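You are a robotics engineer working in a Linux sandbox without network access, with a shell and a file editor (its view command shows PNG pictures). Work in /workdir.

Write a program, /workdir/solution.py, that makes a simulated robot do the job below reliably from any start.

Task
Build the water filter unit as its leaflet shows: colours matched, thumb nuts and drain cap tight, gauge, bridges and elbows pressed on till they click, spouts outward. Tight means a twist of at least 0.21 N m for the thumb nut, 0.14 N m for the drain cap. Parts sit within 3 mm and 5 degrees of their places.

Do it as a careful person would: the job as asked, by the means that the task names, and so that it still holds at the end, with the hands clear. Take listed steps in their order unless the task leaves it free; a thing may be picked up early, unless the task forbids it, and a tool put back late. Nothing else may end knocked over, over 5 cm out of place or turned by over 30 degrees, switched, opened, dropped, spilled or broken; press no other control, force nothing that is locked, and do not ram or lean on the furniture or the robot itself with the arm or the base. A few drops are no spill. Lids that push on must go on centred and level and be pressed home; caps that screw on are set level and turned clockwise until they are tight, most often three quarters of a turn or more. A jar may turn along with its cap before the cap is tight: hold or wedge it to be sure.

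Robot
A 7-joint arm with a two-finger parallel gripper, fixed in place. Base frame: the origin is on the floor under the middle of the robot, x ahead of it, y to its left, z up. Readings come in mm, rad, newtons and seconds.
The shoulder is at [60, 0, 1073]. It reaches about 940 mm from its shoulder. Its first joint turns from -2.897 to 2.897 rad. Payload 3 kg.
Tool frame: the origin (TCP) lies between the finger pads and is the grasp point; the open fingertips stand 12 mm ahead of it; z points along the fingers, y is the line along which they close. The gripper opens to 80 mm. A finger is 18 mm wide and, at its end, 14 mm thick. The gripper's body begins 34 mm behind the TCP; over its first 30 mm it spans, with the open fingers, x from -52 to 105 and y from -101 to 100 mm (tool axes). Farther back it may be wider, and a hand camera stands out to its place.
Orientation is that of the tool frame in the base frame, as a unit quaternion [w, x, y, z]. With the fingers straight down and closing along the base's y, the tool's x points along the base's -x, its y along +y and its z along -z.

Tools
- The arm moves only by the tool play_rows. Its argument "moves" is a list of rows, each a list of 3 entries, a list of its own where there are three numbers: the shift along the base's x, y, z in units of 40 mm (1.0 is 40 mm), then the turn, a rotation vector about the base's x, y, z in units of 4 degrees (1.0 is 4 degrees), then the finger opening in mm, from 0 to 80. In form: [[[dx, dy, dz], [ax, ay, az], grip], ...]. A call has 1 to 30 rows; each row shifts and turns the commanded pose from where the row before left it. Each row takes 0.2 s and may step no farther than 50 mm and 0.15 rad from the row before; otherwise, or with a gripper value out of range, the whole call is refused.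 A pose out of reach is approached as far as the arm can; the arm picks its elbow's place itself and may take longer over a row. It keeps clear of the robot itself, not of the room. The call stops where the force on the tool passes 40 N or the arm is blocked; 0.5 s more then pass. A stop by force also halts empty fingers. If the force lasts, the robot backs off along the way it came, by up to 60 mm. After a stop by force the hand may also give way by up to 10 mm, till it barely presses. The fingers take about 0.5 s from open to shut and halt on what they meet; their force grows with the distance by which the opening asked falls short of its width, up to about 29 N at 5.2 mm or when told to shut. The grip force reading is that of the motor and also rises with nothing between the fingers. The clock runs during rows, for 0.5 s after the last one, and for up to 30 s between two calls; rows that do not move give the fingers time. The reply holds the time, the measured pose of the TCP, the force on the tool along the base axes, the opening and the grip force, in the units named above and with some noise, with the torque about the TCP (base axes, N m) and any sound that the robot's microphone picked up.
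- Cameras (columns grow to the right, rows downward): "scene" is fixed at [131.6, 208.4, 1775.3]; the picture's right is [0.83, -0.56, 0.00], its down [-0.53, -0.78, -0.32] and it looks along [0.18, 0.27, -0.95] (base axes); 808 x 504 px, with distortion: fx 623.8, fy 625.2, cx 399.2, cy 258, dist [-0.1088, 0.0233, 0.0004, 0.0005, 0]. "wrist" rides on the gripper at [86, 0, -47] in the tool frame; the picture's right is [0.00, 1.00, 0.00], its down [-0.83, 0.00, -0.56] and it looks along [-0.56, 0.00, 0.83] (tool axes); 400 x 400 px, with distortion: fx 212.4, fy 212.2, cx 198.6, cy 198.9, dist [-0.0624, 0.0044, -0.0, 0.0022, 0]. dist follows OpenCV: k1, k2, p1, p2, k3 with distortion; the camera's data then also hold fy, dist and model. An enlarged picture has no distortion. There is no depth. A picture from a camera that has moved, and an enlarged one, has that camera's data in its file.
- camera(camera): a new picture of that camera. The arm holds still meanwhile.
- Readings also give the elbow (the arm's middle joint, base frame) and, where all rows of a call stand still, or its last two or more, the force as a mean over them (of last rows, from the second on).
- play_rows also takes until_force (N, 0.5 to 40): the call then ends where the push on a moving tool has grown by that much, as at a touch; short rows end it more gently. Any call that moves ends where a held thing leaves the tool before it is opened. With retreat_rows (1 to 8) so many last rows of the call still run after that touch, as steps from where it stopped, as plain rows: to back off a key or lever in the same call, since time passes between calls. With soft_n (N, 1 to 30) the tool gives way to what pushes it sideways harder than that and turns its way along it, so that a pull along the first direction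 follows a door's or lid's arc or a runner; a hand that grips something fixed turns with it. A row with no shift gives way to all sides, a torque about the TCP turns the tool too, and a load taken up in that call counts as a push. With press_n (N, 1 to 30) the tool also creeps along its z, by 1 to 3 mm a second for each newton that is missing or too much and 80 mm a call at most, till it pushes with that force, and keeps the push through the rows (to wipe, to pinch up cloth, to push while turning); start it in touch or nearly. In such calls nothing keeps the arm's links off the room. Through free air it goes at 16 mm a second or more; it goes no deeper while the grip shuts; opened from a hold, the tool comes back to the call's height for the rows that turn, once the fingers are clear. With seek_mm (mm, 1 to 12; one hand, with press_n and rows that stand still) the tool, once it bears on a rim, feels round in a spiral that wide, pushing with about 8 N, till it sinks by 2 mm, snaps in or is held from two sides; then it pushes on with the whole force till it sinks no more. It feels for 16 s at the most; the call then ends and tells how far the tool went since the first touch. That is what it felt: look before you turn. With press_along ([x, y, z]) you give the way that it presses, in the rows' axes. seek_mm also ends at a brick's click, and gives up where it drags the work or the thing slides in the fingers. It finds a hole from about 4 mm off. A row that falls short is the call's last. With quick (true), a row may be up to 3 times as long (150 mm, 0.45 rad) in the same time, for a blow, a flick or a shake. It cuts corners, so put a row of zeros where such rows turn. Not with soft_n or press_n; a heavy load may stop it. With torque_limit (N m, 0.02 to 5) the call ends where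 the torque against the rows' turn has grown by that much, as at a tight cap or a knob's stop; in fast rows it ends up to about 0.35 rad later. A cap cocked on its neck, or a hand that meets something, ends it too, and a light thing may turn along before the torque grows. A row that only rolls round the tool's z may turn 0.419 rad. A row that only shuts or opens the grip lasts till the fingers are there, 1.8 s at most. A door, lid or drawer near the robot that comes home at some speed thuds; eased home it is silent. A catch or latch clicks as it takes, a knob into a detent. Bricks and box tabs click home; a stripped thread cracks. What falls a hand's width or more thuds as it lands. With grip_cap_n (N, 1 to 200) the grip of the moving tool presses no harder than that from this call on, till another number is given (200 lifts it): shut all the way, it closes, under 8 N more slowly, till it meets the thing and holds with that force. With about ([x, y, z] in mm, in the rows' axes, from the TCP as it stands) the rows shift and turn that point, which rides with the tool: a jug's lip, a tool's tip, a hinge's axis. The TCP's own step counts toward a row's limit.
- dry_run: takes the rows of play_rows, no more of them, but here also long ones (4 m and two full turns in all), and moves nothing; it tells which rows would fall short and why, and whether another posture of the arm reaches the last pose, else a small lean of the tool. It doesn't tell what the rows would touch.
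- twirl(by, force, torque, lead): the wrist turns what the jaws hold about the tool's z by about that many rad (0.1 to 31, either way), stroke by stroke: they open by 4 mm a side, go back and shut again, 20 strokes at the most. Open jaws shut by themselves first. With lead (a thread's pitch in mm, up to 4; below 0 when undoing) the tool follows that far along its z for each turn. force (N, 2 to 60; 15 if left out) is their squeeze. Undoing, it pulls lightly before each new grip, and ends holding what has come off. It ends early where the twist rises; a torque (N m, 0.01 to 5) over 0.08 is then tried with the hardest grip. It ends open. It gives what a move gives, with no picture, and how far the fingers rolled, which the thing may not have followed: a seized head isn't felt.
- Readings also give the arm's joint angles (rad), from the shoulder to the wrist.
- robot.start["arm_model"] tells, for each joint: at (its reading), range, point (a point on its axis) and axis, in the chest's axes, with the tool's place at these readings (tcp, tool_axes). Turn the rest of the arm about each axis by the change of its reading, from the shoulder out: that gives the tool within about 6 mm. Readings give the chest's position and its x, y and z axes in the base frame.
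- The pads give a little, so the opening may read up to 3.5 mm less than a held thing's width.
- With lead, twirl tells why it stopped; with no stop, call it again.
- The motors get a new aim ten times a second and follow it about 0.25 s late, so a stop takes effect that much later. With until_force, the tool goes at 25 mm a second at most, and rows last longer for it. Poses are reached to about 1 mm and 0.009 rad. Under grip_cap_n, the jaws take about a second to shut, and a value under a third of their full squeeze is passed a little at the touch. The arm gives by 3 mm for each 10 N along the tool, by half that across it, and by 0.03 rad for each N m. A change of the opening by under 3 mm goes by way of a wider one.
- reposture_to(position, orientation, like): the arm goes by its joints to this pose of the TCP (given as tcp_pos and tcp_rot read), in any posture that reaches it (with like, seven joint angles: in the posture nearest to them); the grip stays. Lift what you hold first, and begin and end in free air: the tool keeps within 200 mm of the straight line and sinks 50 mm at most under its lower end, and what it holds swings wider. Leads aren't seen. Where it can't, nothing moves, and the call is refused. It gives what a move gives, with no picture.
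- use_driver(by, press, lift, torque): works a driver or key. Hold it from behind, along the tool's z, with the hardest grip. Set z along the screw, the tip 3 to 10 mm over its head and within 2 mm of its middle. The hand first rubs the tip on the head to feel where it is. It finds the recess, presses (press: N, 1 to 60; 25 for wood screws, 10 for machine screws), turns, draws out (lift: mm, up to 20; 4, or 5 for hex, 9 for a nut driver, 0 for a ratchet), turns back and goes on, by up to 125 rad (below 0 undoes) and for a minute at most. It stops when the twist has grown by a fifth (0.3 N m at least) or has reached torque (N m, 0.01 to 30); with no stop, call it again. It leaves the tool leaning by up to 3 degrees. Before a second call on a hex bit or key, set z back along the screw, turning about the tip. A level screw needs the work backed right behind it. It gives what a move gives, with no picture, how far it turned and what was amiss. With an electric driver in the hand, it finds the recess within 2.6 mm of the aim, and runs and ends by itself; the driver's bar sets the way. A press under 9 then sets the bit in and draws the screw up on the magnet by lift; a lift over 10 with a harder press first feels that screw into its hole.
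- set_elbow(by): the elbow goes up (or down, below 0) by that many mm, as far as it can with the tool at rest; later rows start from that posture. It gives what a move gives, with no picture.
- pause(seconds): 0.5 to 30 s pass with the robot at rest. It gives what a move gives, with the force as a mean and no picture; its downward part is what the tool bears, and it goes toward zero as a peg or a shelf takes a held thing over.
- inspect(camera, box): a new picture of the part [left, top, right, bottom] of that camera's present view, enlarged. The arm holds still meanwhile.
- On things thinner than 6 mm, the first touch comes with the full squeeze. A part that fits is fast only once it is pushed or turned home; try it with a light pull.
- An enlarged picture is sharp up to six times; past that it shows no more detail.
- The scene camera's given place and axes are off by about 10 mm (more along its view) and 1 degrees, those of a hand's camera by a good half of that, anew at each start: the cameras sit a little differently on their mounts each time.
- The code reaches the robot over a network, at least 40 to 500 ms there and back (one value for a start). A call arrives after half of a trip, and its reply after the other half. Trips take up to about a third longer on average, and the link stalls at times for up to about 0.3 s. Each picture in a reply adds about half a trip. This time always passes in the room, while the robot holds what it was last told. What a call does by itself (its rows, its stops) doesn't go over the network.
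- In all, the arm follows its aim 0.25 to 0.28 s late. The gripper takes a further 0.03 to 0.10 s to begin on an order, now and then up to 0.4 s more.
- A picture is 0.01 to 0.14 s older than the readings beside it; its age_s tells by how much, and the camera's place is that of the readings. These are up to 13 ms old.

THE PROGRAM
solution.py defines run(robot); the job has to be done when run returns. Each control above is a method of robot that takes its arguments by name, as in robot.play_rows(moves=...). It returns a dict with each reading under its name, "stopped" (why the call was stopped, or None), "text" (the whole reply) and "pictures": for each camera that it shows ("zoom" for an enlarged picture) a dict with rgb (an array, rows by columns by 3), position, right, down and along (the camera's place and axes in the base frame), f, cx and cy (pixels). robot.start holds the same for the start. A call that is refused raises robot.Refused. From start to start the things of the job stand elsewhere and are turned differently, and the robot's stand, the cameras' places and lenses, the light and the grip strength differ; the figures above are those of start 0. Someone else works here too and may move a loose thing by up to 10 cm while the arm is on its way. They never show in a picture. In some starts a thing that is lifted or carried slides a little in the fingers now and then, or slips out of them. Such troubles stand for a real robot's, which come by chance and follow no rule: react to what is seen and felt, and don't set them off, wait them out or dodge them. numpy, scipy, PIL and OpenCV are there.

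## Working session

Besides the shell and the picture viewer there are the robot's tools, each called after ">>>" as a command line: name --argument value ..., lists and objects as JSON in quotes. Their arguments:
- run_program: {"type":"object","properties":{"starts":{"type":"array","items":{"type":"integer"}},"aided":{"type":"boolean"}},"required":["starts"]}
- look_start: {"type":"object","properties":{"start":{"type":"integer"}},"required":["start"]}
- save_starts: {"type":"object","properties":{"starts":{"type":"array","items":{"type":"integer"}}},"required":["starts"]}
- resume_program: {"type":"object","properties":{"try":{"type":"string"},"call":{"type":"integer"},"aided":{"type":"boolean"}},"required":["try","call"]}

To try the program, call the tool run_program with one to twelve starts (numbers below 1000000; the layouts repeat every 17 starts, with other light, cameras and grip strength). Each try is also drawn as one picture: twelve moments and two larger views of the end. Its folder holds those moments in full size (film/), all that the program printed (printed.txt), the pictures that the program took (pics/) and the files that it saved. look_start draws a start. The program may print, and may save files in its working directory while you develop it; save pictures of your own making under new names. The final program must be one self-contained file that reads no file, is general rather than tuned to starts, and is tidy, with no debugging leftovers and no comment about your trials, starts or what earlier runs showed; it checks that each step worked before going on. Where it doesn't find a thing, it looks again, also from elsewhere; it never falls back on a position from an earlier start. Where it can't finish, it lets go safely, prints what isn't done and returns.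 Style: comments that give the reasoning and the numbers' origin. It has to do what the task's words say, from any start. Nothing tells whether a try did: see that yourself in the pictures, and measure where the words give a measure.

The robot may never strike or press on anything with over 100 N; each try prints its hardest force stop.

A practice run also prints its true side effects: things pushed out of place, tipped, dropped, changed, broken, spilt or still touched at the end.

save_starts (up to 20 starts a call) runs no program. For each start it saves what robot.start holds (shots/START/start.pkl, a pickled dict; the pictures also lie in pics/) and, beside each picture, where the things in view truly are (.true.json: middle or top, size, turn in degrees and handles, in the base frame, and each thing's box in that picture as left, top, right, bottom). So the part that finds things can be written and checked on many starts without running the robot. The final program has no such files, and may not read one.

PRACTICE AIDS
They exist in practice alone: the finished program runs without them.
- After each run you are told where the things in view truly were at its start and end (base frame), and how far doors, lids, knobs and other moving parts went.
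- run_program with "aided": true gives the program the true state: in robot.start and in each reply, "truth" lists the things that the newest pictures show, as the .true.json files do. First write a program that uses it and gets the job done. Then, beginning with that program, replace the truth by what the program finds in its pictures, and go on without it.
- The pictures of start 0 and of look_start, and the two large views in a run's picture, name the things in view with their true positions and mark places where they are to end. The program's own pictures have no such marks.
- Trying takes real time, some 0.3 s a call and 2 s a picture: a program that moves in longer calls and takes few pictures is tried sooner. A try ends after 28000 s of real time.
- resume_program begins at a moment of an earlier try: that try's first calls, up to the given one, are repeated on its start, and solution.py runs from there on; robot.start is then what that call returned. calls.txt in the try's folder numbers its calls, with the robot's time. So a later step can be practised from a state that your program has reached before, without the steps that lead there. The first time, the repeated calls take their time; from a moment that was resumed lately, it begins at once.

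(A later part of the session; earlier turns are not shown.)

```bash
cd /workdir && cat src/51_find.py src/52_relief.py src/60_plan.py
```

```text
# ---------------------------------------------------------------- finding the parts

SURE = 0.62  # real parts score about 0.7 to 1, look-alikes in the leaflet or in shadows less


def contrast(view, thing, free):
    """How much more of the thing's paints there is within their outlines than around (up to 1).

    Only the free pixels count; None if too little of the thing is in sight.
    """
    paints, solids = [paint for paint in thing.kind.paints if paint in PAINTS], thing.solids
    uv = view.project(np.vstack([s.points for s in solids if s.colour in paints]))
    if view.inside(uv).mean() < 0.6:
        return None
    model = np.zeros(free.shape, np.uint8)
    # The cameras look down, so higher pieces cover lower ones.
    for solid in sorted(solids, key=lambda s: s.points[:, 2].max()):
        view.fill(model, solid, 1 + (*paints, solid.colour).index(solid.colour))
    rim = 2 * int(5 * view.px_per_mm(thing.pose.p)) + 1
    shares = []
    for i, paint in enumerate(paints):
        want = (model == i + 1).astype(np.uint8)
        within = cv2.erode(want, cv2.getStructuringElement(cv2.MORPH_CROSS, (3, 3)))
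        around = (cv2.dilate(want, np.ones((rim, rim))) - want) & free & (model == 0)
        if np.count_nonzero(within & free) > max(0.6 * np.count_nonzero(within), 8):
            shares.append(cv2.mean(view.paint(paint), within & free)[0] - cv2.mean(view.paint(paint), around)[0])
    return np.mean(shares) if shares else None


class Search:
    """Looks for things on a level in a set of pictures, past the things that are already known."""

    def __init__(self, views, known, level):
        # What lies under the level can't hide a thing, but its paint could be taken for one.
        self.hiders = [solid for thing in known for solid in thing.hiders
                       if solid.points[:, 2].max() > level + 3 or solid.colour in (*HUES, "black")]
        self.free, self.level = {view: 1 - view.cover(self.hiders + view.hiders) for view in views}, level

    def ratings(self, thing, views=None):
        rated = [(contrast(view, thing, self.free[view]), view) for view in views or self.free]
        return sorted((pair for pair in rated if pair[0] is not None), key=lambda pair: -pair[0])

    def score(self, thing, views=None):
        """Unknown things hide it in some views, so the better ones count. None if it is out of sight."""
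        shares = [share for share, _ in self.ratings(thing, views)]
        return np.percentile(shares, 60) if shares else None

    def climbed(self, thing):
        """The thing slid on its level for as long as its score rises."""
        views = [view for _, view in self.ratings(thing)]
        views = views[::len(views) // 6 + 1]
        for step in (8, 8, 8, 4, 4):
            near = [Thing(thing.kind, thing.pose.shifted(by)) for by in step * grid([0, -1, 1], [0, -1, 1], 0)]
            thing = max(near, key=lambda thing: sum(share for share, _ in self.ratings(thing, views)))
        return thing

    def best(self, things):
        """The one of several poses at a place that looks most like the pictures."""
        views = [view for _, view in self.ratings(things[0])[:4]]
        return max(things, key=lambda thing: sum(share for share, _ in self.ratings(thing, views)))

    def refined(self, thing, reaches, tilt=0.0):
        """The thing moved until it fits, and the share of outline that does.

        It slides and turns on its level; given a spread of tilt, it is free in all ways.
        """
        def pose_of(x):
            return Pose.about(thing.middle, x[3:]).shifted(x[:3]) @ thing.pose

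        views = [view for _, view in self.ratings(thing)[:6]] or list(self.free)
        spin = 0.5 * bool(thing.kind.period or not thing.stands)
        x, share = fit(views, thing.kind.solids, thing.kind.paints, pose_of, np.zeros(6),
                       np.array([30, 30, 50 * tilt, tilt, tilt, spin]), reaches, self.hiders)
        return Thing(thing.kind, pose_of(x)), share

    def closest(self, thing, reaches=(7, 4, 2, 1)):
        """The same from all yaws for a standing elbow, as only its outline tells which way it points."""
        yaws = np.arange(0, 360, 30) * DEG if thing.kind in ELBOWS.values() and thing.stands else [0]
        fits = [self.refined(Thing(thing.kind, thing.pose @ Pose.flat(0, 0, 0, yaw)), reaches) for yaw in yaws]
        return max(fits, key=lambda found: found[1])

    def patches(self, colour, z):
        """The middles of this paint's patches on whose place most views agree, the surest first."""
        places = [blobs(view, colour, z, free) for view, free in self.free.items()]
        places = np.vstack([middles[(areas > 60) & (areas < 9000)] for middles, areas in places])
        around = places[:, None] + grid([-6, 0, 6], [-6, 0, 6], 0)
        votes, seen = np.zeros((2, len(places)))
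        for view, free in self.free.items():
            uv = view.project(around)
            u, v = np.clip(uv.round().astype(int), 0, view.size - 1).transpose(2, 0, 1)
            counts = view.inside(uv) * free[v, u]
            votes += np.sum(counts * view.paint(colour)[v, u], 1)
            seen += counts.sum(1)
        agreement, kept = votes / (seen + 3), []
        for i in np.argsort(-agreement):
            if agreement[i] > 0.25 and all(np.linalg.norm(places[i] - other) > 16 for other in kept):
                kept.append(np.median(places[np.linalg.norm(places - places[i], axis=1) < 20], axis=0))
        return kept

    def crossing(self, colour, near):
        """The point where the lines of sight to this paint's nearest patch meet, in a list, if there are two."""
        across, eyes = [], []
        for view, free in self.free.items():
            places, areas = blobs(view, colour, near[2], free)
            miss = np.linalg.norm(places - near, axis=1) + 1e3 * (areas < 60)
            if miss.min(initial=1e3) < 60:
                ray = unit(places[miss.argmin()] - view.pose.p)
                across.append(np.eye(3) - np.outer(ray, ray))
                eyes.append(across[-1] @ view.pose.p)
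        return [np.linalg.lstsq(np.vstack(across), np.concatenate(eyes), rcond=None)[0]] if eyes[1:] else []

    def guesses(self, kind, rest):
        """Groups of things in that pose of rest; each group stands for one place where one may be."""
        if kind is HEAD:
            reds, blues = (self.patches(colour, self.level + 22) for colour in ("red", "blue"))
            return [[Thing(kind, between_marks(red, blue, self.level))]
                    for red, blue in itertools.product(reds, blues) if abs(np.linalg.norm(blue - red) - 230) < 15]
        paint, middle = kind.mark(rest)
        return [kind.turned(rest, place) for place in self.patches(paint, self.level + middle[2])]

    def find(self, kind, rests, allowed):
        """The things of this kind at allowed places, with their scores, the best first."""
        rough = [self.best(things) for rest in rests for things in self.guesses(kind, rest)
                 if allowed(things[0].middle)]
        kept = []
        for thing in sorted(rough, key=lambda thing: -(self.score(thing) or 0))[:kind.count + 7]:
            thing, _ = self.closest(self.climbed(thing), (7, 5, 3))
            if all(np.linalg.norm(thing.middle - other.middle) > 20 for _, other in kept):
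                kept.append((self.score(thing) or 0, thing))
            if sum(score > SURE + 0.1 for score, _ in kept) == kind.count:
                break
        return sorted(kept, key=lambda pair: -pair[0])
# ---------------------------------------------------------------- the furniture's shape

def straightened(view):
    """The picture's fine detail without distortion, where it is valid, and its camera matrix."""
    K = np.array([[view.f[0], 0, view.c[0]], [0, view.f[1], view.c[1]], [0, 0, 1]])
    # Ratios to the neighbourhood don't depend on the exposure.
    detail = np.log(cv2.GaussianBlur(view.rgb.astype(np.float32), (0, 0), 0.6) + 20)
    detail -= cv2.GaussianBlur(detail, (0, 0), 3)
    valid = cv2.undistort(1 - view.cover(view.hiders), K, view.dist)
    return cv2.undistort(detail, K, view.dist), cv2.erode(valid, np.ones((13, 13))), K


def stereo_points(views, level, free):
    """Points on textured surfaces, for the first picture's free pixels, from others taken some cm off.

    Each height is tried in turn: at the right one, all pictures agree around a pixel.
    """
    def power(image):
        return cv2.blur(cv2.transform(image * image, np.ones((1, 3))), (7, 7))

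    (first, valid, K), eye = straightened(views[0]), views[0].pose
    free = cv2.erode(cv2.undistort(free, K, views[0].dist), np.ones((7, 7)))
    to_rays, contrast = eye.R @ np.linalg.inv(K), power(first) + 1e-4
    # Even steps in parallax, of about half a pixel, from below the bench to near the camera.
    drops = 1 / np.linspace(1 / (eye.p[2] - level + 60), 1 / 130, 130)
    cost = np.zeros((len(drops), *valid.shape), np.float32)
    for view in views[1:]:
        other, other_valid, K = straightened(view)
        for i, drop in enumerate(drops):
            plane = np.eye(3) - np.outer(eye.p - view.pose.p, UP) / drop
            moved, seen = (cv2.warpPerspective(image, K @ view.pose.R.T @ plane @ to_rays, valid.shape[::-1],
                                               flags=cv2.INTER_LINEAR | cv2.WARP_INVERSE_MAP)
                           for image in (other, other_valid))
            cost[i] += np.where(seen, power(first - moved) / contrast, 1) / (len(views) - 1)
    # Only edges themselves count, as the window smears them over their surroundings.
    rows, columns = np.nonzero(valid & free & (np.linalg.norm(first, axis=2) > 0.08))
    cost = cost[:, rows, columns]
    best = cost.argmin(0)
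    rival = np.where(np.abs(np.arange(len(drops))[:, None] - best) > 5, cost, 9).min(0)
    sure = (cost.min(0) < np.minimum(0.28, 0.5 * rival)) & (best > 0)
    rays = np.column_stack([columns, rows, np.ones(len(rows))])[sure] @ to_rays.T
    return eye.p - rays * (drops[best[sure]] / rays[:, 2])[:, None]


def leaflet_plane(points):
    """The frame of the steep plane that most points lie on (x level, y up it), and its range in x."""
    chance, best, plane = np.random.default_rng(0), np.zeros(0, int), None
    for a, b, c in points[chance.integers(len(points), size=(300, 3))]:
        normal = unit(np.cross(b - a, c - a) + 1e-9)
        near = np.flatnonzero(np.abs((points - a) @ normal) < 4)
        if 0.2 < abs(normal[2]) < 0.8 and len(near) > len(best):
            best = near
    if len(best) < 2000:
        return Pose(), (0, 0)
    middle = points[best].mean(0)
    normal = np.linalg.eigh(np.cov(points[best].T))[1][:, 0]
    normal *= np.sign(normal[2])
    level = unit(np.cross(UP, normal))
    plane = Pose(middle, np.column_stack([level, np.cross(normal, level), normal]))
    # Other things that the plane happens to cut give few points.
    counts, edges = np.histogram(plane.inv()(points[best])[:, 0], np.arange(-400, 400, 4))
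    dense = np.flatnonzero(counts > len(best) / 1000)
    return plane, (edges[dense[0]] - 4, edges[dense[-1] + 1] + 4)


def furniture_relief(points, base, known):
    """The relief of what the points show beside the known things' columns."""
    edges, levels, points = Relief.EDGES, Relief.LEVELS, base.inv()(points)
    cells = (edges[1:] + edges[:-1]) / 2
    middles, shape = grid(cells, cells, 0), (len(cells), len(cells))
    # Parts lie close under the leaflet, so it gets a plane of its own, up to its top at 270.
    plane, (left, right) = leaflet_plane(points[(points[:, 2] > 30) & (np.abs(points[:, 0]) < 330)])
    x, _, over = plane.inv()(middles).T
    leaflet = -over / plane.R[2, 2]
    leaflet = np.where((x > left) & (x < right) & (leaflet < 330), leaflet.clip(0, 270), 0).reshape(shape)
    x, _, over = plane.inv()(points).T
    counts = np.histogramdd(points[(x < left) | (x > right) | (over > 20)], (edges, edges, levels))[0]
    # Stereo smears a thing by about 10 mm, and the bench itself by as much in height.
    beside = gaps(np.append(base(middles), 0 * middles[:, :1], 1)[:, None], known).reshape(shape) > 14
    counts *= beside[..., None] * (levels[1:] > 12)
    # False matches come in small clumps, or hang in the air; real surfaces give hundreds of points.
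    dense = ndimage.uniform_filter(counts, (3, 3, 7), mode="constant") * 63 > 40
    clumps = ndimage.label(ndimage.maximum_filter(dense, (3, 3, 7)))[0]
    solid = (counts > 1) & dense & np.isin(clumps, clumps[..., levels[1:] < 120])
    tops = (solid * levels[1:]).max(2).astype(np.float32)
    tops *= (tops > 60) | (ndimage.uniform_filter(np.sign(tops), 5) > 0.25)
    # Plain patches between the edges give no points, so gaps of a few cm are filled.
    tops = cv2.morphologyEx(tops, cv2.MORPH_CLOSE, np.ones((5, 5))) * beside
    # The tips of tall things are often missed.
    return Relief(base, np.maximum(tops + 0.15 * np.maximum(tops - 50, 0), leaflet))
# ---------------------------------------------------------------- planning

OVERHEAD = 175.0  # at this height the fingertips pass over any loose part, wherever it has got to
NO_LOAD = np.zeros((0, 4))


def in_steps(a, b, longest):
    """Postures from a to b, both included."""
    return np.linspace(a, b, int(np.ceil(np.max(np.abs(b - a) / longest))) + 1)


class Bench:
    """What is known to stand where."""

    def __init__(self, shoulder):
        # A first guess at the bench's height; the views of the base's labels measure it.
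        self.base = Thing(BASE, Pose((0, 0, 740.0)))
        self.loose, self.fitted = [], []
        self.area = None  # a polygon that surely lies on the bench
        # Till the bench is surveyed, all of it counts as being as high as a standing leaflet.
        self.furniture = Relief(self.base.pose, np.full((2, 2), 270))
        self.trunk = np.float32([[*shoulder[:2], 0, 0, 0, 110, shoulder[2] + 60]])

    @property
    def level(self):
        return self.base.pose.p[2]

    def things(self, without=()):
        return [thing for thing in [self.base] + self.fitted + self.loose if thing not in without]

    def columns(self, without=(), extra=()):
        return np.vstack([self.trunk] + [columns_of(thing.kind, thing.pose)
                                         for thing in self.things(without) + list(extra)])

    def hiders(self, without=()):
        return [solid for thing in self.things(without) for solid in thing.hiders]

    def move_base(self, pose):
        shift = pose @ self.base.pose.inv()
        for thing in [self.base] + self.fitted:
            thing.pose = shift @ thing.pose


class Pilot:
    """Chooses postures and paths that keep the robot clear of what is on the bench."""

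    def __init__(self, arm, bench):
        self.arm, self.bench, self.chain = arm, bench, arm.chain
        self.spurned = []  # poses of the tool at which something has gone wrong

    def bearing(self, point):
        return heading(point - self.chain.shoulder)

    def balls(self, q, opening, load=NO_LOAD):
        """Balls that cover the arm and what it carries, in each posture."""
        *_, tcp, R = self.chain.forward(q)
        return np.concatenate([in_frames(np.vstack([finger_balls(opening), HAND_BALLS, load]), tcp, R),
                               self.chain.forearm(q)], 1)

    def room(self, balls, columns, reach):
        return np.minimum(gaps(balls, columns, reach), self.bench.furniture.gaps(balls))

    def hand_strain(self, p, R, opening, columns):
        fingers, hand = in_frames(finger_balls(opening), p, R), in_frames(HAND_BALLS, p, R)
        # What the fingertips stay above, such as a part's seat, doesn't cramp them.
        tips = (fingers[..., 2] - fingers[..., 3]).min()
        height = (hand[..., 2] - hand[..., 3]).min(1) - self.bench.level
        return (strain(self.room(fingers, columns[columns[:, 6] > tips], FINGER_GAPS[1]), FINGER_GAPS)
                + strain(np.minimum(self.room(hand, columns, HAND_GAPS[1]), height), HAND_GAPS))

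    def arm_strain(self, q, columns):
        # A wrist near its stops or a nearly straight elbow leaves little freedom to correct.
        low, high = self.chain.rolls(q)
        return (strain(self.room(self.chain.forearm(q), columns, ARM_GAPS[1]), ARM_GAPS) + 0.3 * np.abs(q[:, 2])
                + 0.1 * strain(np.minimum(q[:, 6] - low, high - q[:, 6]), (0, 1)) + 0.3 * ramp(q[:, 3], 1.0, 0.5))

    def rate(self, tools, opening, columns):
        """The best posture for each tool pose, and how awkward it is; inf where there is none."""
        p, R = stacked(tools)
        q, (hand, arm) = np.zeros((len(p), 7)), np.full((2, len(p)), np.inf)
        near = self.chain.within_reach(p, R)
        if near.any():
            hand[near] = self.hand_strain(p[near], R[near], opening, columns)
        # The next try comes from another side: 20 mm or 25 degrees count as different.
        for pose in self.spurned:
            hand += 0.5 * ((np.linalg.norm(p - pose.p, axis=1) < 20) & (np.sum(R * pose.R, (1, 2)) > 2.81))
        # The elbow swings aside only where that may get the forearm past something.
        for swivel in (0, -0.4, 0.4, -0.8, 0.8, -1.2, 1.2):
            todo = np.flatnonzero(hand + 0.3 * abs(swivel) + 0.3 < (hand + arm).min() if swivel else hand < np.inf)
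            if len(todo):
                postures, reached = self.chain.solve(p[todo], R[todo], self.chain.seeds(p[todo], R[todo], swivel))
                cost = np.where(reached, self.arm_strain(postures, columns), np.inf)
                better = cost < arm[todo]
                q[todo[better]], arm[todo[better]] = postures[better], cost[better]
        return q, hand + arm

    def widest_roll(self, tool, q, opening, limit):
        """The longest arc that the last joint alone can turn there: the turn to its start, and its length."""
        turns = np.arange(*self.chain.rolls(q), 3 * DEG) - q[6]
        tools = [tool @ Pose.flat(0, 0, 0, by) for by in turns]
        arcs, count = ndimage.label(self.hand_strain(*stacked(tools), opening, self.bench.columns()) <= limit)
        if not count:
            raise Setback("no room to turn the hand")
        arc = turns[arcs == 1 + np.bincount(arcs)[1:].argmax()]
        return arc[0], arc[-1] - arc[0]

    def ascent(self, pose, q, height):
        """Postures straight over the pose as near that height as the arm gets, and drawn in at that height."""
        ups = [pose.raised(by) for by in np.linspace(max(height - pose.p[2], 0), 0, 8)]
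        postures, reached = self.chain.solve(*stacked(ups[:1]), q, drift=True)
        if reached[0]:
            return [postures[0], postures[0]]
        inward = unit((self.chain.shoulder - pose.p) * [1, 1, 0])
        drawn_in = [ups[0].shifted(by * inward) for by in range(20, 180, 20)]
        postures, reached = self.chain.solve(*stacked(ups + drawn_in), q, drift=True)
        return [np.vstack([postures[part][reached[part]], q])[0] for part in (slice(8), slice(8, 16))]

    def route(self, goal, q, load):
        """The postures of the lowest way to the goal, by the joints, between a straight rise and a straight descent."""
        start, columns = self.arm.pose, self.bench.columns()
        heights = np.arange(min(start.p[2], goal.p[2]), self.bench.level + 520, 20)
        for margin, height in itertools.product((18, 6), heights):
            corners = self.ascent(start, self.arm.q, height) + self.ascent(goal, q, height)[::-1]
            # These steps move the hand by about 15 mm.
            legs = [self.balls(in_steps(a, b, [.017, .023, .03, .023, .03, .03, .04]), self.arm.width, load)
                    for a, b in zip(corners, corners[1:])]
            lowest = (legs[1][..., 2] - legs[1][..., 3]).min() - self.bench.level
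            if lowest > OVERHEAD - 20 and self.room(np.vstack(legs), columns, 20).min() > margin:
                # Short legs stay near the straight line, so the robot doesn't pick a way of its own.
                return np.vstack([corners[0]] + [in_steps(a, b, [0.8] * 6 + [3])[1:] for a, b in zip(corners, corners[1:])])
        raise Setback("no clear way there")

    def travel(self, goal, q, load=NO_LOAD):
        """Goes to the goal, which is at or over a pose with the posture q; load holds balls for a thing in the hand."""
        arm, postures = self.arm, self.route(goal, q, load)
        way = list(map(Pose, *self.chain.forward(postures)[2:]))
        # The model is some mm off, so the last pose is put right over the true one.
        rise, descent = way[0].p[2] - arm.pose.p[2], way[-1].p[2] - goal.p[2]
        way[-1] = goal.raised(descent * (descent > 4))
        if not ((rise < 4 or arm.rise(rise)) and all(map(arm.go, way[1:], postures[1:]))
                and (descent <= 4 or arm.follow([goal]))):
            raise Setback("stopped on the way")

    def visit(self, goals):
        """Goes to the first of these poses that has room; False if none has."""
        q, cost = self.rate(goals, self.arm.grip, self.bench.columns())
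        for i in np.flatnonzero(cost < 0.5)[:1]:
            self.travel(goals[i], q[i])
            return True
        return False
```

```bash
cd /workdir && cat src/62_grips.py
```

```text
# ---------------------------------------------------------------- choosing grips

RELEASE = 9.0  # how much wider than a part the fingers open to let it go, or to take it in a tight place
AWKWARD = 1.3  # from this cost on, a part is better moved to an open place first


@dataclass(eq=False)
class Grip:
    """The tool's pose in a part's frame, the width between the pads and how insecure that is."""
    pose: Pose
    width: float
    cost: float


@dataclass
class Reach:
    """A pose of the tool, the arm's posture there and how awkward that is."""
    tool: Pose = None
    q: np.ndarray = None
    opening: float = 0
    cost: float = 0
    sweep: float = 0  # how far along its y the tool stands off the part, which one finger then sweeps in


@dataclass
class Move:
    """A way to take a thing to its seat or, with no step, to a free place on the bench."""
    thing: Thing
    grip: Grip = None
    pick: Reach = None
    place: Reach = None
    cost: float = np.inf
    step: Step = None

    def __bool__(self):
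        return bool(self.cost < np.inf)

    @property
    def goal(self):
        return self.place.tool @ self.grip.pose.inv()


def cheapest(options):
    return min(options, key=lambda option: option.cost)


def first(moves):
    return next(filter(None, moves), Move(None))


@lru_cache
def spins(period):
    """The turns about its axis after which a part looks the same."""
    return [Pose.flat(0, 0, 0, yaw) for yaw in np.arange(0, 2 * np.pi - 1e-6, period or 5 * DEG)]


def alike(thing, period):
    """The poses that differ from the thing's by a turn about its upright axis."""
    return [thing.pose @ spin for spin in spins(period)] if thing.stands else [thing.pose]


def sole(lean):
    """How high the TCP is when the fingers' lowest corner is a good mm over the ground."""
    return FINGERTIP * np.cos(lean) + 9 * np.sin(abs(lean)) + 1.3


def touch(kind, grip, x=0):
    """The length of the line on which the pads bear; they span 18 mm in x and reach from -8 to 12 in z."""
    line = grip.inv()(grid(x, 0, np.arange(*kind.waist, 0.5)))
    return np.sum((np.abs(line[:, 0]) < 9) & (np.abs(line[:, 2] - 2) < 10)) / 2


@lru_cache
def standing_grips(kind, upright):
    """The ways to hold a standing part, the best first.

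    The flat pads keep a part as it stood, so the hand may lean, which lengthens its reach.
    """
    if kind is BASE:
        # Friction wouldn't drag it, so the fingers reach into the middle sockets and shut on the walls between.
        return [Grip(Pose((0, ROW_Y, PLATE_TOP + 15), hand_axes(side * np.pi / 2)), 14, 0) for side in (1, -1)]
    options = []
    for lean, height, (yaw, x, width), side, short in itertools.product(
            np.array([0] if upright else [0, -10, 10, -20, 20, -30, 30, -40, -50]) * DEG, kind.grips,
            [(0, 0, kind.width), *kind.spans], (0, np.pi) if kind.period > np.pi else (0,),
            (0,) if kind.period or upright else (0, 6)):
        pose = Pose((x - short * np.sign(lean), 0, max(height, sole(lean))), hand_axes(yaw + side, lean))
        # An elbow's spout should be on the camera's side, where its yaw shows.
        hidden = kind in ELBOWS.values() and not yaw + side
        if touch(kind, pose, x) >= 4 and (lean or not short):
            options.append(Grip(pose, width, 0.6 * lean ** 2 + 0.15 * (height > kind.grips[0]) + 0.05 * short
                                + 0.4 * bool(yaw or x or hidden) + 0.2 * ramp(touch(kind, pose, x), 6, 4)))
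    return sorted(options, key=lambda grip: grip.cost)


LEANS = np.arange(-50, 51, 5) * DEG


@lru_cache(16)
def fallen_grips(kind, pose):
    """The ways to hold a part as it lies, closing along one of its level axes, the best first."""
    corners, axis, options = pose(kind.corners), pose.R[:, 2], []
    if kind.period:
        lines = pose.R.T
    elif abs(axis[2]) < 0.95:
        lines = [unit(np.cross(axis, UP)), axis]
    else:
        lines = [turn(yaw * UP)[0] for yaw in np.arange(0, 180, 30) * DEG]
    for line, side, lean, lower, short in itertools.product(
            [line for line in lines if abs(line[2]) < 0.5], (-np.pi / 2, np.pi / 2), LEANS[LEANS < 0.55],
            (0,) if kind.period else (0, 6), (0, 5)):
        R, p = hand_axes(heading(line) + side, lean), pose([0, 0, kind.grips[0] - lower])
        across = (corners - p) @ R[:, 1]
        p += R[:, 1] * (across.min() + across.max()) / 2 - short * R[:, 2]
        p[2] = max(p[2], corners[:, 2].min() + sole(lean))
        grip = pose.inv() @ Pose(p, R)
        # The palm begins 34 mm behind the TCP.
        if np.ptp(across) < 55 and touch(kind, grip) >= 4 and grip.inv()(kind.corners)[:, 2].min() > -31:
            options.append(Grip(grip, np.ptp(across), 0.2 * lean ** 2 + 0.02 * short + 0.3 * ramp(touch(kind, grip), 12, 4)))
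    return sorted(options, key=lambda grip: grip.cost)


def turnings(thing):
    """The ways to take a fallen part and turn it by leaning the hand: the cost, the grip and the part then.

    The lean can change by 75 degrees or so over the bench; a part falls the rest of the way by itself.
    """
    kind, options = thing.kind, []
    foot = kind.corners[kind.corners[:, 2] < 1, 1].max()
    totter = 0.7 * np.arctan(2 * foot / kind.corners[:, 2].max())
    for grip, lean in itertools.product(fallen_grips(kind, thing.pose), LEANS):
        turned = Thing(kind, Pose(UP * sole(lean), hand_axes(0, lean)) @ grip.pose.inv())
        tilt, drop = turned.pose.tilt, max(turned.bottom, 0)
        # Short of standing it up, one may lay it on its side from its head, or just lay it handier.
        cost = (0.7 * tilt / totter if tilt < totter else np.inf if abs(tilt - np.pi / 2) > 0.2
                else abs(tilt - np.pi / 2) + (1.5 if thing.pose.tilt > 2 else 3))
        if cost < np.inf and drop < 5:
            turned.pose = turned.pose.shifted(-np.append(turned.middle[:2], turned.bottom - drop))
            options.append((cost + grip.cost + 0.1 * drop, grip, turned))
    return sorted(options, key=lambda option: option[0])


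class Planner:
    """Decides which part is moved next, and finds grips with room at both ends of its way."""

    def __init__(self, pilot):
        self.pilot, self.bench = pilot, pilot.bench
        self.checked, self.picks = set(), {}
        self.reserved = []  # pairs of a thing that is being freed and balls for the room that this needs
        self.home, self.slid_for = None, []  # the base as it stood before it was slid aside, and for what

    def balls(self, reach):
        return self.pilot.balls(reach.q[None], reach.opening)

    def reach(self, poses, grip, opening, columns, span=0, sweep=0):
        """The least awkward way to hold a part so in one of these poses, with span more to either side."""
        hold = grip.pose @ Pose((0, sweep, 0))
        tools = [pose @ hold for pose in poses]
        q, cost = self.pilot.rate(tools, opening, columns)
        cost = np.max([np.roll(cost, by) for by in range(-span, span + 1)], 0)
        i = cost.argmin()
        return Reach(tools[i], q[i], opening, cost[i], sweep)

    def pick(self, thing, grip, columns):
        """Wide open fingers are safest; in tight places they open less, or come down off centre."""
        situation = thing.pose, self.bench.furniture, hash(columns.tobytes()), len(self.pilot.spurned)
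        known = self.picks.setdefault(situation, {})
        if grip not in known:
            poses, best = alike(thing, thing.kind.period), Reach(cost=np.inf)
            ways = [(0, grip.width + 2 * RELEASE, 0), (0.15, grip.width + RELEASE, 0)]
            # Only squat parts slide without tipping.
            sweep = {HEAD: 8, GAUGE: 16, NUT: 20, CAP: 20, RING: 20}.get(thing.kind)
            if sweep and thing.stands:
                ways += [(0.6, grip.width + RELEASE + 2 * sweep, side * sweep) for side in (-1, 1)]
            for cost, opening, sweep in ways:
                if best.cost > cost + 0.05:
                    reach = self.reach(poses, grip, opening, columns, sweep=sweep)
                    best = cheapest([best, replace(reach, cost=reach.cost + cost)])
            known[grip] = best
        return known[grip]

    def move(self, thing, goals, columns, step=None, limit=np.inf):
        """The best way to bring the thing to one of the goals, or with none, just to take it."""
        kind, best, screwed = thing.kind, Move(thing), bool(step and thing.kind.twist)
        for grip in standing_grips(kind, screwed or kind is HEAD) if thing.stands else fallen_grips(kind, thing.pose):
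            if grip.cost >= min(best.cost - 0.1, limit):
                break
            pick = self.pick(thing, grip, columns)
            if grip.cost + pick.cost < min(best.cost - 0.1, limit):
                # Screwing takes strokes of 60 degrees at least.
                place = self.reach(goals, grip, grip.width + RELEASE, columns, 6 * screwed) if goals else Reach()
                best = cheapest([best, Move(thing, grip, pick, place, grip.cost + pick.cost + place.cost, step)])
        return best

    def taking(self, thing, without=(), limit=np.inf):
        return self.move(thing, None, self.bench.columns([thing, *without]), limit=limit)

    def fitting(self, thing, step, base, columns, limit=np.inf):
        return self.move(thing, alike(Thing(step.kind, base.pose @ step.seat), step.kind.period), columns, step, limit)

    def later(self, thing, steps, without=(), limit=np.inf):
        """The cost of fitting the thing once its turn has come and the unit has grown."""
        bench, base = self.bench, self.home or self.bench.base
        if not thing.stands or thing.bottom > bench.level + 4:
            return np.inf
        turn_of = {step.kind: n for n, group in enumerate(steps) for step in group}
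        n = turn_of[thing.kind]
        step = next(step for step in steps[n] if step.kind is thing.kind)
        gone = [other for other in bench.loose if turn_of[other.kind] < n]
        seated = [Thing(s.kind, base.pose @ s.seat) for s in sum(steps[:n + 1], []) if s is not step]
        return self.fitting(thing, step, base, bench.columns([thing, bench.base, *gone, *without], [base, *seated]),
                            limit).cost

    def free_places(self, thing):
        """Places on the bench within easy reach, the roomiest first."""
        bench = self.bench
        places = bench.base.pose(grid(np.arange(-450, 450, 15), np.arange(-300, 300, 15), 0))
        away = np.linalg.norm((places - self.pilot.chain.shoulder)[:, :2], axis=1)
        places = places[(away > 280) & (away < 760)
                        & [cv2.pointPolygonTest(bench.area, tuple(p[:2]), False) > 0 for p in places]]
        balls = np.append(places, np.zeros((len(places), 1)), 1)[:, None]
        columns = bench.columns([thing])
        # The fingers need room from all things, the hand, which is thrice as wide, from tall ones.
        tall = columns[:, 6] > bench.level + (60 if thing.kind.grips[0] < 60 else 170)
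        room = np.min([gaps(balls, columns, 90), gaps(balls, columns[tall], 270) / 3 + 10,
                       bench.furniture.gaps(balls)], 0)
        while room.max() > 32:
            place = places[room.argmax()]
            room[np.linalg.norm(places - place, axis=1) < 45] = 0
            yield place

    def spares_reserved(self, thing, moved):
        return all(gaps(balls, columns_of(moved.kind, moved.pose)) > 25 for other, balls in self.reserved
                   if other is not thing and other in self.bench.things())

    def aside(self, thing, steps):
        """A move to a free place from which the thing will be easy to fit."""
        kind, best, taking = thing.kind, Move(thing), self.taking(thing)
        if kind is HEAD or not taking:
            return best
        if not thing.stands:
            return self.righting(thing)
        columns, period = self.bench.columns([thing]), min(kind.period, np.pi)
        options = (Thing(kind, Pose.flat(*place, yaw)) for place in self.free_places(thing)
                   for yaw in np.arange(0, period or 0.1, 30 * DEG) + self.bench.base.pose.yaw)
        options = (moved for moved in options if self.spares_reserved(thing, moved))
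        for moved in itertools.islice(options, 48 if period else 12):
            cost = self.later(moved, steps, [thing], AWKWARD - 0.2)
            if cost < AWKWARD - 0.2:
                move = self.move(thing, alike(moved, period), columns, limit=best.cost - cost)
                best = cheapest([best, replace(move, cost=move.cost + cost)])
                if best.cost < taking.cost + 0.6:
                    break
        return best

    def righting(self, thing):
        """A move that stands a fallen part on a free place, or lays it there so that the next one can."""
        best, columns = Move(thing), self.bench.columns([thing])
        places = list(itertools.islice(self.free_places(thing), 6))
        for cost, grip, turned in turnings(thing):
            if cost >= best.cost - 0.2:
                break
            pick = self.pick(thing, grip, columns)
            if places and cost + pick.cost < best.cost - 0.2:
                goals = [Pose.flat(*place, yaw) @ turned.pose for place in places for yaw in np.arange(0, 360, 20) * DEG]
                ends = in_frames(grid(0, 0, thing.kind.waist, 40), *stacked(goals))
                # To stand it up, the hand leans toward a part's top, which is easiest on the robot's side.
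                goals = [goal for goal, room in zip(goals, self.pilot.room(ends, columns, 1)) if goal.tilt < 1
                         or room > 0 and np.cos(heading(goal.R[:, 2]) - self.pilot.bearing(goal.p)) < -0.8]
                place = self.reach(goals, grip, grip.width + RELEASE, columns) if goals else Reach(cost=np.inf)
                best = cheapest([best, Move(thing, grip, pick, place, cost + pick.cost + place.cost)])
        return best

    def putting_down(self, thing, grip):
        """Where the part in the hand can be put: on the bench where it came from, or else on a free place."""
        origin = np.append(thing.middle[:2], thing.bottom)
        for place in itertools.chain([origin] * int(origin[2] < self.bench.level + 4), self.free_places(thing)):
            poses = alike(Thing(thing.kind, thing.pose.shifted(place - origin)), min(thing.kind.period, np.pi))
            reach = self.reach(poses, grip, grip.width + RELEASE, self.bench.columns())
            if reach.cost < AWKWARD and all(np.linalg.norm(reach.tool.p - pose.p) > 25 for pose in self.pilot.spurned):
                return Move(thing, grip, reach, reach, reach.cost)
        raise Setback(f"no place to put the {thing.kind.name} down")

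    def unblocking(self, thing, steps):
        """A move that clears away a loose part that keeps the hand from the thing."""
        def remoteness(other):
            return np.linalg.norm(other.pose.p - thing.pose.p) / (1 + other.kind.waist[1] / 60)

        blockers = sorted((other for other in self.bench.loose if other is not thing and other.kind is not HEAD),
                          key=remoteness)[:6]
        freed = self.taking(thing, blockers)
        enough = min(self.taking(thing).cost - 0.5, freed.cost + 0.5)
        if not freed.cost < enough:
            return Move(thing)
        for blocker in blockers[::-1]:
            fewer = [other for other in blockers if other is not blocker]
            move = self.taking(thing, fewer, enough)
            if move.cost < enough:
                blockers, freed = fewer, move
        self.reserved.append((thing, self.balls(freed.pick)))
        return first(self.aside(blocker, steps) for blocker in blockers)

    def sliding(self, thing, steps):
        """A move toward sliding the base so that its post no longer keeps the arm from the thing."""
        bench, options = self.bench, []
        if self.home or self.slid_for.count(thing) > 1:
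            return Move(thing)
        base, now = bench.base, self.taking(thing, bench.loose).cost
        for shift in [(0, -25), *grid([-45, 45, -70, 70, -100, 100], 0)]:
            slid = Thing(BASE, base.pose @ Pose((*shift, 0)))
            freed = self.move(thing, None, bench.columns(bench.things(), [slid]), limit=2.5)
            slide = self.move(base, [slid.pose], bench.columns([base] + bench.loose))
            if freed.cost < now - 0.6 and slide:
                plate = grid(np.linspace(-155, 155, 26), np.linspace(-55, 55, 10), 4, 8)
                track = np.hstack([in_frames(plate, *stacked([slide.goal])), in_frames(plate, *stacked([base.pose])),
                                   self.balls(slide.pick), self.balls(slide.place)])
                in_way = [other for other in bench.loose if gaps(track, columns_of(other.kind, other.pose)) < 5]
                if not any(other is thing or other.kind is HEAD for other in in_way):
                    options.append((freed.cost + 0.3 * len(in_way) + np.linalg.norm(shift) / 200,
                                    slide, in_way, [(base, track), (thing, self.balls(freed.pick))]))
        for _, slide, in_way, needs in sorted(options, key=lambda option: option[0]):
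            self.reserved += needs
            if not in_way:
                self.home = Thing(BASE, base.pose)
                self.slid_for.append(thing)
                return slide
            move = first(remedy(other, steps) for remedy in (self.aside, self.unblocking) for other in in_way)
            if move:
                return move
        return Move(thing)

    def sliding_back(self):
        base = self.bench.base
        if not self.home:
            return Move(base)
        return self.move(base, [Pose(self.home.pose.p, base.pose.R)], self.bench.columns([base]))

    def making_room(self, things, steps):
        """A move that gets one of these things out of a place where it is, or will be, hard to take."""
        costs = {thing: self.later(thing, steps) for thing in things}
        hard = {thing: self.taking(thing).cost for thing in things if costs[thing] > AWKWARD}
        return first(itertools.chain(
            (self.aside(thing, steps) for thing in hard if hard[thing] < min(AWKWARD, costs[thing] - 0.5)),
            (self.unblocking(thing, steps) for thing in hard if hard[thing] >= AWKWARD),
            (self.sliding(thing, steps) for thing in hard if hard[thing] > 1.9),
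            (self.aside(thing, steps) for thing in hard if AWKWARD <= hard[thing] < costs[thing] - 0.5)))

    def next_move(self, steps):
        """steps holds what remains of the leaflet, in groups."""
        bench = self.bench
        if self.home and np.linalg.norm(self.home.pose.p - bench.base.pose.p) < 12:
            self.home = None
        # What the growing unit would shut in is first set down in the open.
        move = self.making_room([thing for thing in bench.loose if thing not in self.checked], steps) or self.sliding_back()
        if move:
            self.checked.clear()
            return move
        self.checked, self.reserved = set(bench.loose), []
        due = {step.kind: step for step in steps[0][::-1]}
        things = [thing for thing in bench.loose if thing.kind in due]
        moves = [self.fitting(thing, due[thing.kind], bench.base, bench.columns([thing]))
                 for thing in things if thing.stands]
        return cheapest(moves + [Move(None)]) or first(self.unblocking(thing, steps) for thing in things)
```

```bash
cd /workdir && cat src/70_scout.py src/80_job.py
```

```text
# ---------------------------------------------------------------- getting to know the bench

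class Scout:
    """Finds the base, the parts and whatever else is in the way."""

    def __init__(self, eyes, pilot):
        self.eyes, self.pilot, self.arm, self.bench = eyes, pilot, pilot.arm, pilot.bench
        self.unsure = []  # places where something may have been moved or dropped
        self.missed = []  # things that were once taken for gone

    def look_down_on(self, point, height, yaws=(0,), leans=(-15, -25, -5, 5)):
        """Brings the hand to that height over the bench, or 60 mm more, its camera looking at the point.

        Yaws count in degrees from the arm's own direction; the first that can be reached is taken.
        """
        return self.pilot.visit([
            self.eyes.pose_for(point, hand_axes(self.pilot.bearing(point) + yaw * DEG, lean * DEG), z)
            for z, yaw, lean in itertools.product(self.bench.level + height + np.array([0, 60]), yaws, leans)])

    def from_three_sides(self, point, height, picture):
        views = [picture() for yaws in ((0, 180), (-80, -50, -110), (80, 50, 110))
                 if self.look_down_on(point, height, yaws)]
        return views or [picture()]

    def search(self, views, thing):
        return Search(views, self.bench.things([thing]), thing.bottom)

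    def locate_base(self):
        """The scene camera shows roughly where the base is, unless the arm is in its way."""
        views = [View(picture) for picture in self.eyes.robot.start["pictures"].values()]
        for view in views:
            view.balance()
        self.arm.fingers(80)
        self.arm.rise(max(self.bench.level + 350 - self.arm.pose.p[2], 0))
        ahead = self.pilot.bearing(self.arm.pose.p)
        for swing in (0, -60, 60, -100, 100):
            if swing:
                yaw = ahead + swing * DEG
                spot = Pose.flat(*self.pilot.chain.shoulder[:2], self.bench.level + 400, yaw)([380, 0, 0])
                self.pilot.visit([Pose(spot, hand_axes(yaw))])
                views = [self.eyes.scene(), self.eyes.wide()]
            pose = find_base(views, self.bench.level)
            if pose and self.look_down_on(pose.p, 350):
                view = self.eyes.wide()
                view.balance()
                self.eyes.gain = view.gain
                pose = find_base([view], self.bench.level)
                if pose:
                    self.bench.base.pose = pose
                    return
        raise Setback("the base was not found")

    def calibrate(self):
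        """Views from all round, and steep and slanted ones, part the camera's errors from the base's."""
        base, views = self.bench.base.pose, []
        for yaws, leans, height in (((0,), (-34, -25, -15), 315), ((-75, -60), (-10, -20, -30), 315),
                                    ((0,), (10, 0), 315), ((50,), (-25, -15, -5), 420),
                                    ((100, 80), (0, -12, -25), 315), ((175, 160), (-20, -30, -40), 315)):
            if self.look_down_on(base(LABEL_SPOTS.mean(0)), height, yaws, leans):
                views += [self.eyes.zoom(base(spot), 45) for spot in LABEL_SPOTS]
        self.bench.base.pose = self.eyes.calibrate(views, base)

    def check_base(self):
        """Measures the base's place anew from its labels, wherever it has got to."""
        bench = self.bench
        for yaws in ((0, -40, 40), (60, -60, 0), (-60, 0)):
            self.look_down_on(bench.base.pose(LABEL_SPOTS.mean(0)), 350, yaws, (-30, -22, -15))
            rough = find_base([self.eyes.wide()], bench.level) or bench.base.pose
            views = [self.eyes.zoom(rough(spot), 35) for spot in LABEL_SPOTS]
            # The lettering would catch a fit that starts more than 4 mm off.
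            starts = [bench.base.pose, find_base(views + [self.eyes.wide()], bench.level) or rough]
            for base in starts:
                x, share = fit(views, BASE.solids, ("red", "blue"), lambda x: base @ Pose.flat(*x[:2], 0, x[2]),
                               np.zeros(3), [5, 5, 0.04], (3, 1.5, 1), bench.hiders([bench.base]))
                if share > 0.8:
                    return bench.move_base(base @ Pose.flat(*x[:2], 0, x[2]))
        raise Setback("the base isn't where it was")

    def survey(self, yaws=(0,), fallen=False):
        """Pictures the bench all round the base, and finds the missing parts and the furniture."""
        bench, groups = self.bench, []
        for aim in ((-290, 130), (-300, -80), (0, -100), (230, -80), (230, 150), (130, 330), (0, 150), (-200, 330)):
            if self.look_down_on(bench.base.pose([*aim, 0]), 370, yaws, (-22, -15, -5, 5)):
                first, group = self.arm.pose, [self.eyes.wide()]
                # Two steps at right angles let edges of any direction show their parallax.
                for side in (-1, 1):
                    self.arm.follow([first.shifted(first.R @ [50, side * 35, 0] * [1, 1, 0])])
                    group.append(self.eyes.wide())
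                groups.append(group)
        views = sum(groups, [])
        if fallen:
            self.take_stock([group[0] for group in groups])
        else:
            for kind in filter(self.missing, KINDS):
                found = Search(views, bench.things(), bench.level).find(kind, kind.rests[:1], self.near_base)
                bench.loose += [thing for score, thing in found[:self.missing(kind)] if score > SURE]
            bench.area = cv2.convexHull(np.float32([thing.pose.p[:2] for thing in bench.things()]))
        free = Search(views, bench.things(), bench.level).free
        points = np.vstack([stereo_points(group, bench.level, free[group[0]]) for group in groups])
        bench.furniture = furniture_relief(points, bench.base.pose, bench.columns())
        return views

    def near_base(self, place):
        return np.linalg.norm(place - self.bench.base.pose.p) < 560

    def on_unit(self, place):
        return np.all(np.abs(self.bench.base.pose.inv()(place)[:2]) < [170, 70])

    def missing(self, kind):
        return kind.count - sum(thing.kind is kind for thing in self.bench.things())

    def unseen(self, views, things, least):
        """Those of the things whose place is in sight, but shows too little of their paint."""
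        scores = [self.search(views, thing).score(thing) for thing in things]
        return [thing for thing, score in zip(things, scores) if score is not None and score < least]

    def take_stock(self, views):
        """Forgets the parts that are gone from their places, and finds missing ones however they lie."""
        bench = self.bench
        for thing in self.unseen(views, bench.loose, 0.3):
            bench.loose.remove(thing)
        for kind in filter(self.missing, KINDS):
            levels = ((0, self.near_base), (PLATE_TOP, self.near_base), (SHOULDER, self.on_unit), (HEAD_TOP, self.on_unit))
            found = [pair for height, allowed in levels
                     for pair in Search(views, bench.things(), bench.level + height).find(kind, kind.rests, allowed)]
            tried = []
            for score, thing in sorted(found, key=lambda pair: -pair[0]):
                fresh = all(np.linalg.norm((thing.middle - other)[:2]) > 30 for other in tried)
                if self.missing(kind) and score > 0.35 and fresh and len(tried) < kind.count + 2:
                    tried.append(thing.middle)
                    bench.loose += self.examined(thing)

    def examined(self, rough):
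        """The part as close pictures from three sides show it to lie, in a list; none if it isn't there."""
        kind, options = rough.kind, []
        views = self.from_three_sides(rough.middle, 240, lambda: self.eyes.zoom(rough.corners, 25))
        search = Search(views, self.bench.things(), rough.bottom)
        starts = [rough] + [search.best(kind.turned(rest, point)) for rest in kind.rests if kind is not HEAD
                            for point in search.crossing(kind.mark(rest)[0], rough.middle)]
        for start in starts:
            thing, share = search.refined(start, (9, 6, 4, 2), 0.15)
            if thing.pose.tilt < 8 * DEG:
                thing.pose = Pose.about(thing.middle, np.cross(thing.pose.R[:, 2], UP)) @ thing.pose
                thing.pose = Pose.flat(*thing.pose.p, thing.pose.yaw)
            if thing.bottom < self.bench.level + 3:
                thing.pose = thing.pose.raised(self.bench.level - thing.bottom)
            thing, share = search.refined(thing, (2, 1))
            options.append((share + 0.5 * (search.score(thing) or 0), thing))
        merit, thing = max(options, key=lambda option: option[0])
        return [thing] if merit > 0.85 else []

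    def look_again(self, all_over=False):
        """Looks where something may have changed and, while parts are missing, all over the bench."""
        while self.unsure:
            place = np.append(self.unsure[-1][:2], self.bench.level)
            self.unsure = [other for other in self.unsure if np.linalg.norm((other - place)[:2]) > 90]
            self.take_stock(self.from_three_sides(place, 280, self.eyes.wide))
        for yaw in (-50, 50):
            if any(map(self.missing, KINDS)) or all_over and yaw < 0:
                self.survey((yaw, yaw / 2, 0), fallen=True)

    def lose(self, thing):
        self.bench.loose.remove(thing)
        self.unsure.append(thing.middle)

    def close_look(self, thing):
        """The part as an enlarged picture shows it, and the share of its outline that fits."""
        search = self.search([self.eyes.zoom(thing.corners, 12)], thing)
        found, share = search.closest(thing)
        if share < 0.7:
            other = search.closest(search.climbed(thing))
            found, share = other if other[1] > share + 0.1 else (found, share)
        return found, share

    def review(self, held=()):
        """Checks that the loose parts round the hand are still where they were; held ones hide them."""
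        view = self.eyes.wide()
        view.hiders += held
        # Glare can make a part seem gone from one side, so none is taken for gone twice at a place.
        near = [thing for thing in self.bench.loose if np.linalg.norm((thing.middle - view.tool.p)[:2]) < 200
                and all(np.linalg.norm(thing.middle - other.middle) > 8 for other in self.missed)]
        for thing in self.unseen([view], near, 0.25):
            found, share = self.close_look(thing)
            if share < 0.55 or np.linalg.norm(found.middle - thing.middle) > 8:
                self.missed.append(thing)
                self.lose(thing)
                raise Setback(f"the {thing.kind.name} has been moved")

    def pinpoint(self, thing):
        """Measures a loose part's place from close by; a plan holds only if it is about as expected."""
        found, share = self.close_look(thing)
        if share < 0.5:
            self.lose(thing)
            raise Setback(f"the {thing.kind.name} isn't where it was")
        turned = wrap(rotvec(found.pose.R @ thing.pose.R.T)[2], thing.kind.period or 2 * np.pi)
        shift = np.linalg.norm(found.middle - thing.middle)
        thing.pose = Pose.about(found.middle, (turned - rotvec(found.pose.R @ thing.pose.R.T)[2]) * UP) @ found.pose
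        if shift > 10 or abs(turned) > 12 * DEG:
            raise Setback(f"the {thing.kind.name} stands otherwise than it seemed")

    def socket_colours(self, views):
        """The cartridges' colours from IN to OUT; black is the socket that shows none of the others."""
        around = np.arange(24) * np.pi / 12
        rim = np.column_stack([25 * np.cos(around), 25 * np.sin(around), np.full(24, SOCKET_TOP)])
        votes = {}
        for x, colour in itertools.product(SOCKET_XS, CARTRIDGES):
            points = self.bench.base.pose(rim + [x, ROW_Y, 0])
            votes[x, colour] = colour in HUES and sum(
                likeness(view.sample(uv[None]), colour).mean()
                for view in views for uv in [view.project(points)] if view.inside(uv).all())
        colours = max(itertools.permutations(CARTRIDGES),
                      key=lambda order: sum(votes[pair] for pair in zip(SOCKET_XS, order)))
        for socket, colour in zip(SOCKETS, colours):
            socket.colour = colour
        return colours
# ---------------------------------------------------------------- the job

# How much may go by without a part being fitted: a move counts 1, a setback 4, a dead end 14.
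PATIENCE = 45


class Job:
    def __init__(self, robot):
        self.arm = Arm(robot)
        self.bench = Bench(self.arm.chain.shoulder)
        self.pilot = Pilot(self.arm, self.bench)
        self.scout, self.planner = Scout(Eyes(robot, self.arm), self.pilot), Planner(self.pilot)
        self.hand = Hand(self.scout)
        self.fitter = Fitter(self.hand)
        self.steps, self.patience = None, PATIENCE

    def prepare(self):
        self.scout.locate_base()
        self.scout.calibrate()
        self.steps = leaflet(self.scout.socket_colours(self.scout.survey()))
        self.scout.look_again()

    def advance(self):
        self.patience -= 1
        move = self.planner.next_move(self.steps)
        if not move:
            self.patience -= 9
            self.scout.look_again(all_over=True)
            raise Setback("no way to go on")
        self.carry_out(move)
        if self.scout.unsure:
            self.scout.look_again()

    def carry_out(self, move):
        hand, reach = self.hand, move.pick
        try:
            if move.thing is self.bench.base:
                return hand.slide(move)
            if not hand.held:
                hand.take(move)
            reach = move.place
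            if not move.step:
                return hand.set_down(move)
            self.fitter.fit(move)
        except Setback:
            self.pilot.spurned.append(reach.tool)
            self.scout.unsure.append(move.thing.middle)
            raise
        self.patience = PATIENCE
        self.steps[0].remove(move.step)
        group_done = not self.steps[0]
        self.steps = [group for group in self.steps if group]
        # Tightening may turn the base.
        if group_done or move.step.kind.twist:
            self.scout.check_base()

    def recover(self):
        """Empties the hand and looks at what has become of things."""
        hand = self.hand
        self.planner.checked.clear()
        hand.back_off()
        if hand.held:
            move = self.planner.putting_down(hand.origin, Grip(hand.held.pose.inv(), hand.width, 0))
            self.carry_out(move)
            self.scout.unsure.append(move.goal.p)
        if self.steps is not None:
            self.scout.check_base()
            self.scout.look_again()

    def work(self):
        shaken = False
        while self.steps != [] and self.patience > 0:
            try:
                if shaken:
                    self.recover()
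                shaken = False
                self.advance() if self.steps else self.prepare()
            except Setback as setback:
                print("Setback:", setback)
                self.patience, shaken = self.patience - 4, True

    def leave(self):
        """Lets go of what is still held, lifts the hand clear and tells what isn't done."""
        self.hand.back_off()
        if self.hand.held:
            self.hand.touch_down()
        self.arm.rise(max(self.bench.level + 300 - self.arm.pose.p[2], 0))
        left = ["all of it"] if self.steps is None else [step.kind.name for group in self.steps for step in group]
        left += self.fitter.flaws
        print("Not done: " + ", ".join(left) if left else "Done: the filter unit is built.")


def run(robot):
    job = Job(robot)
    job.work()
    job.leave()
```

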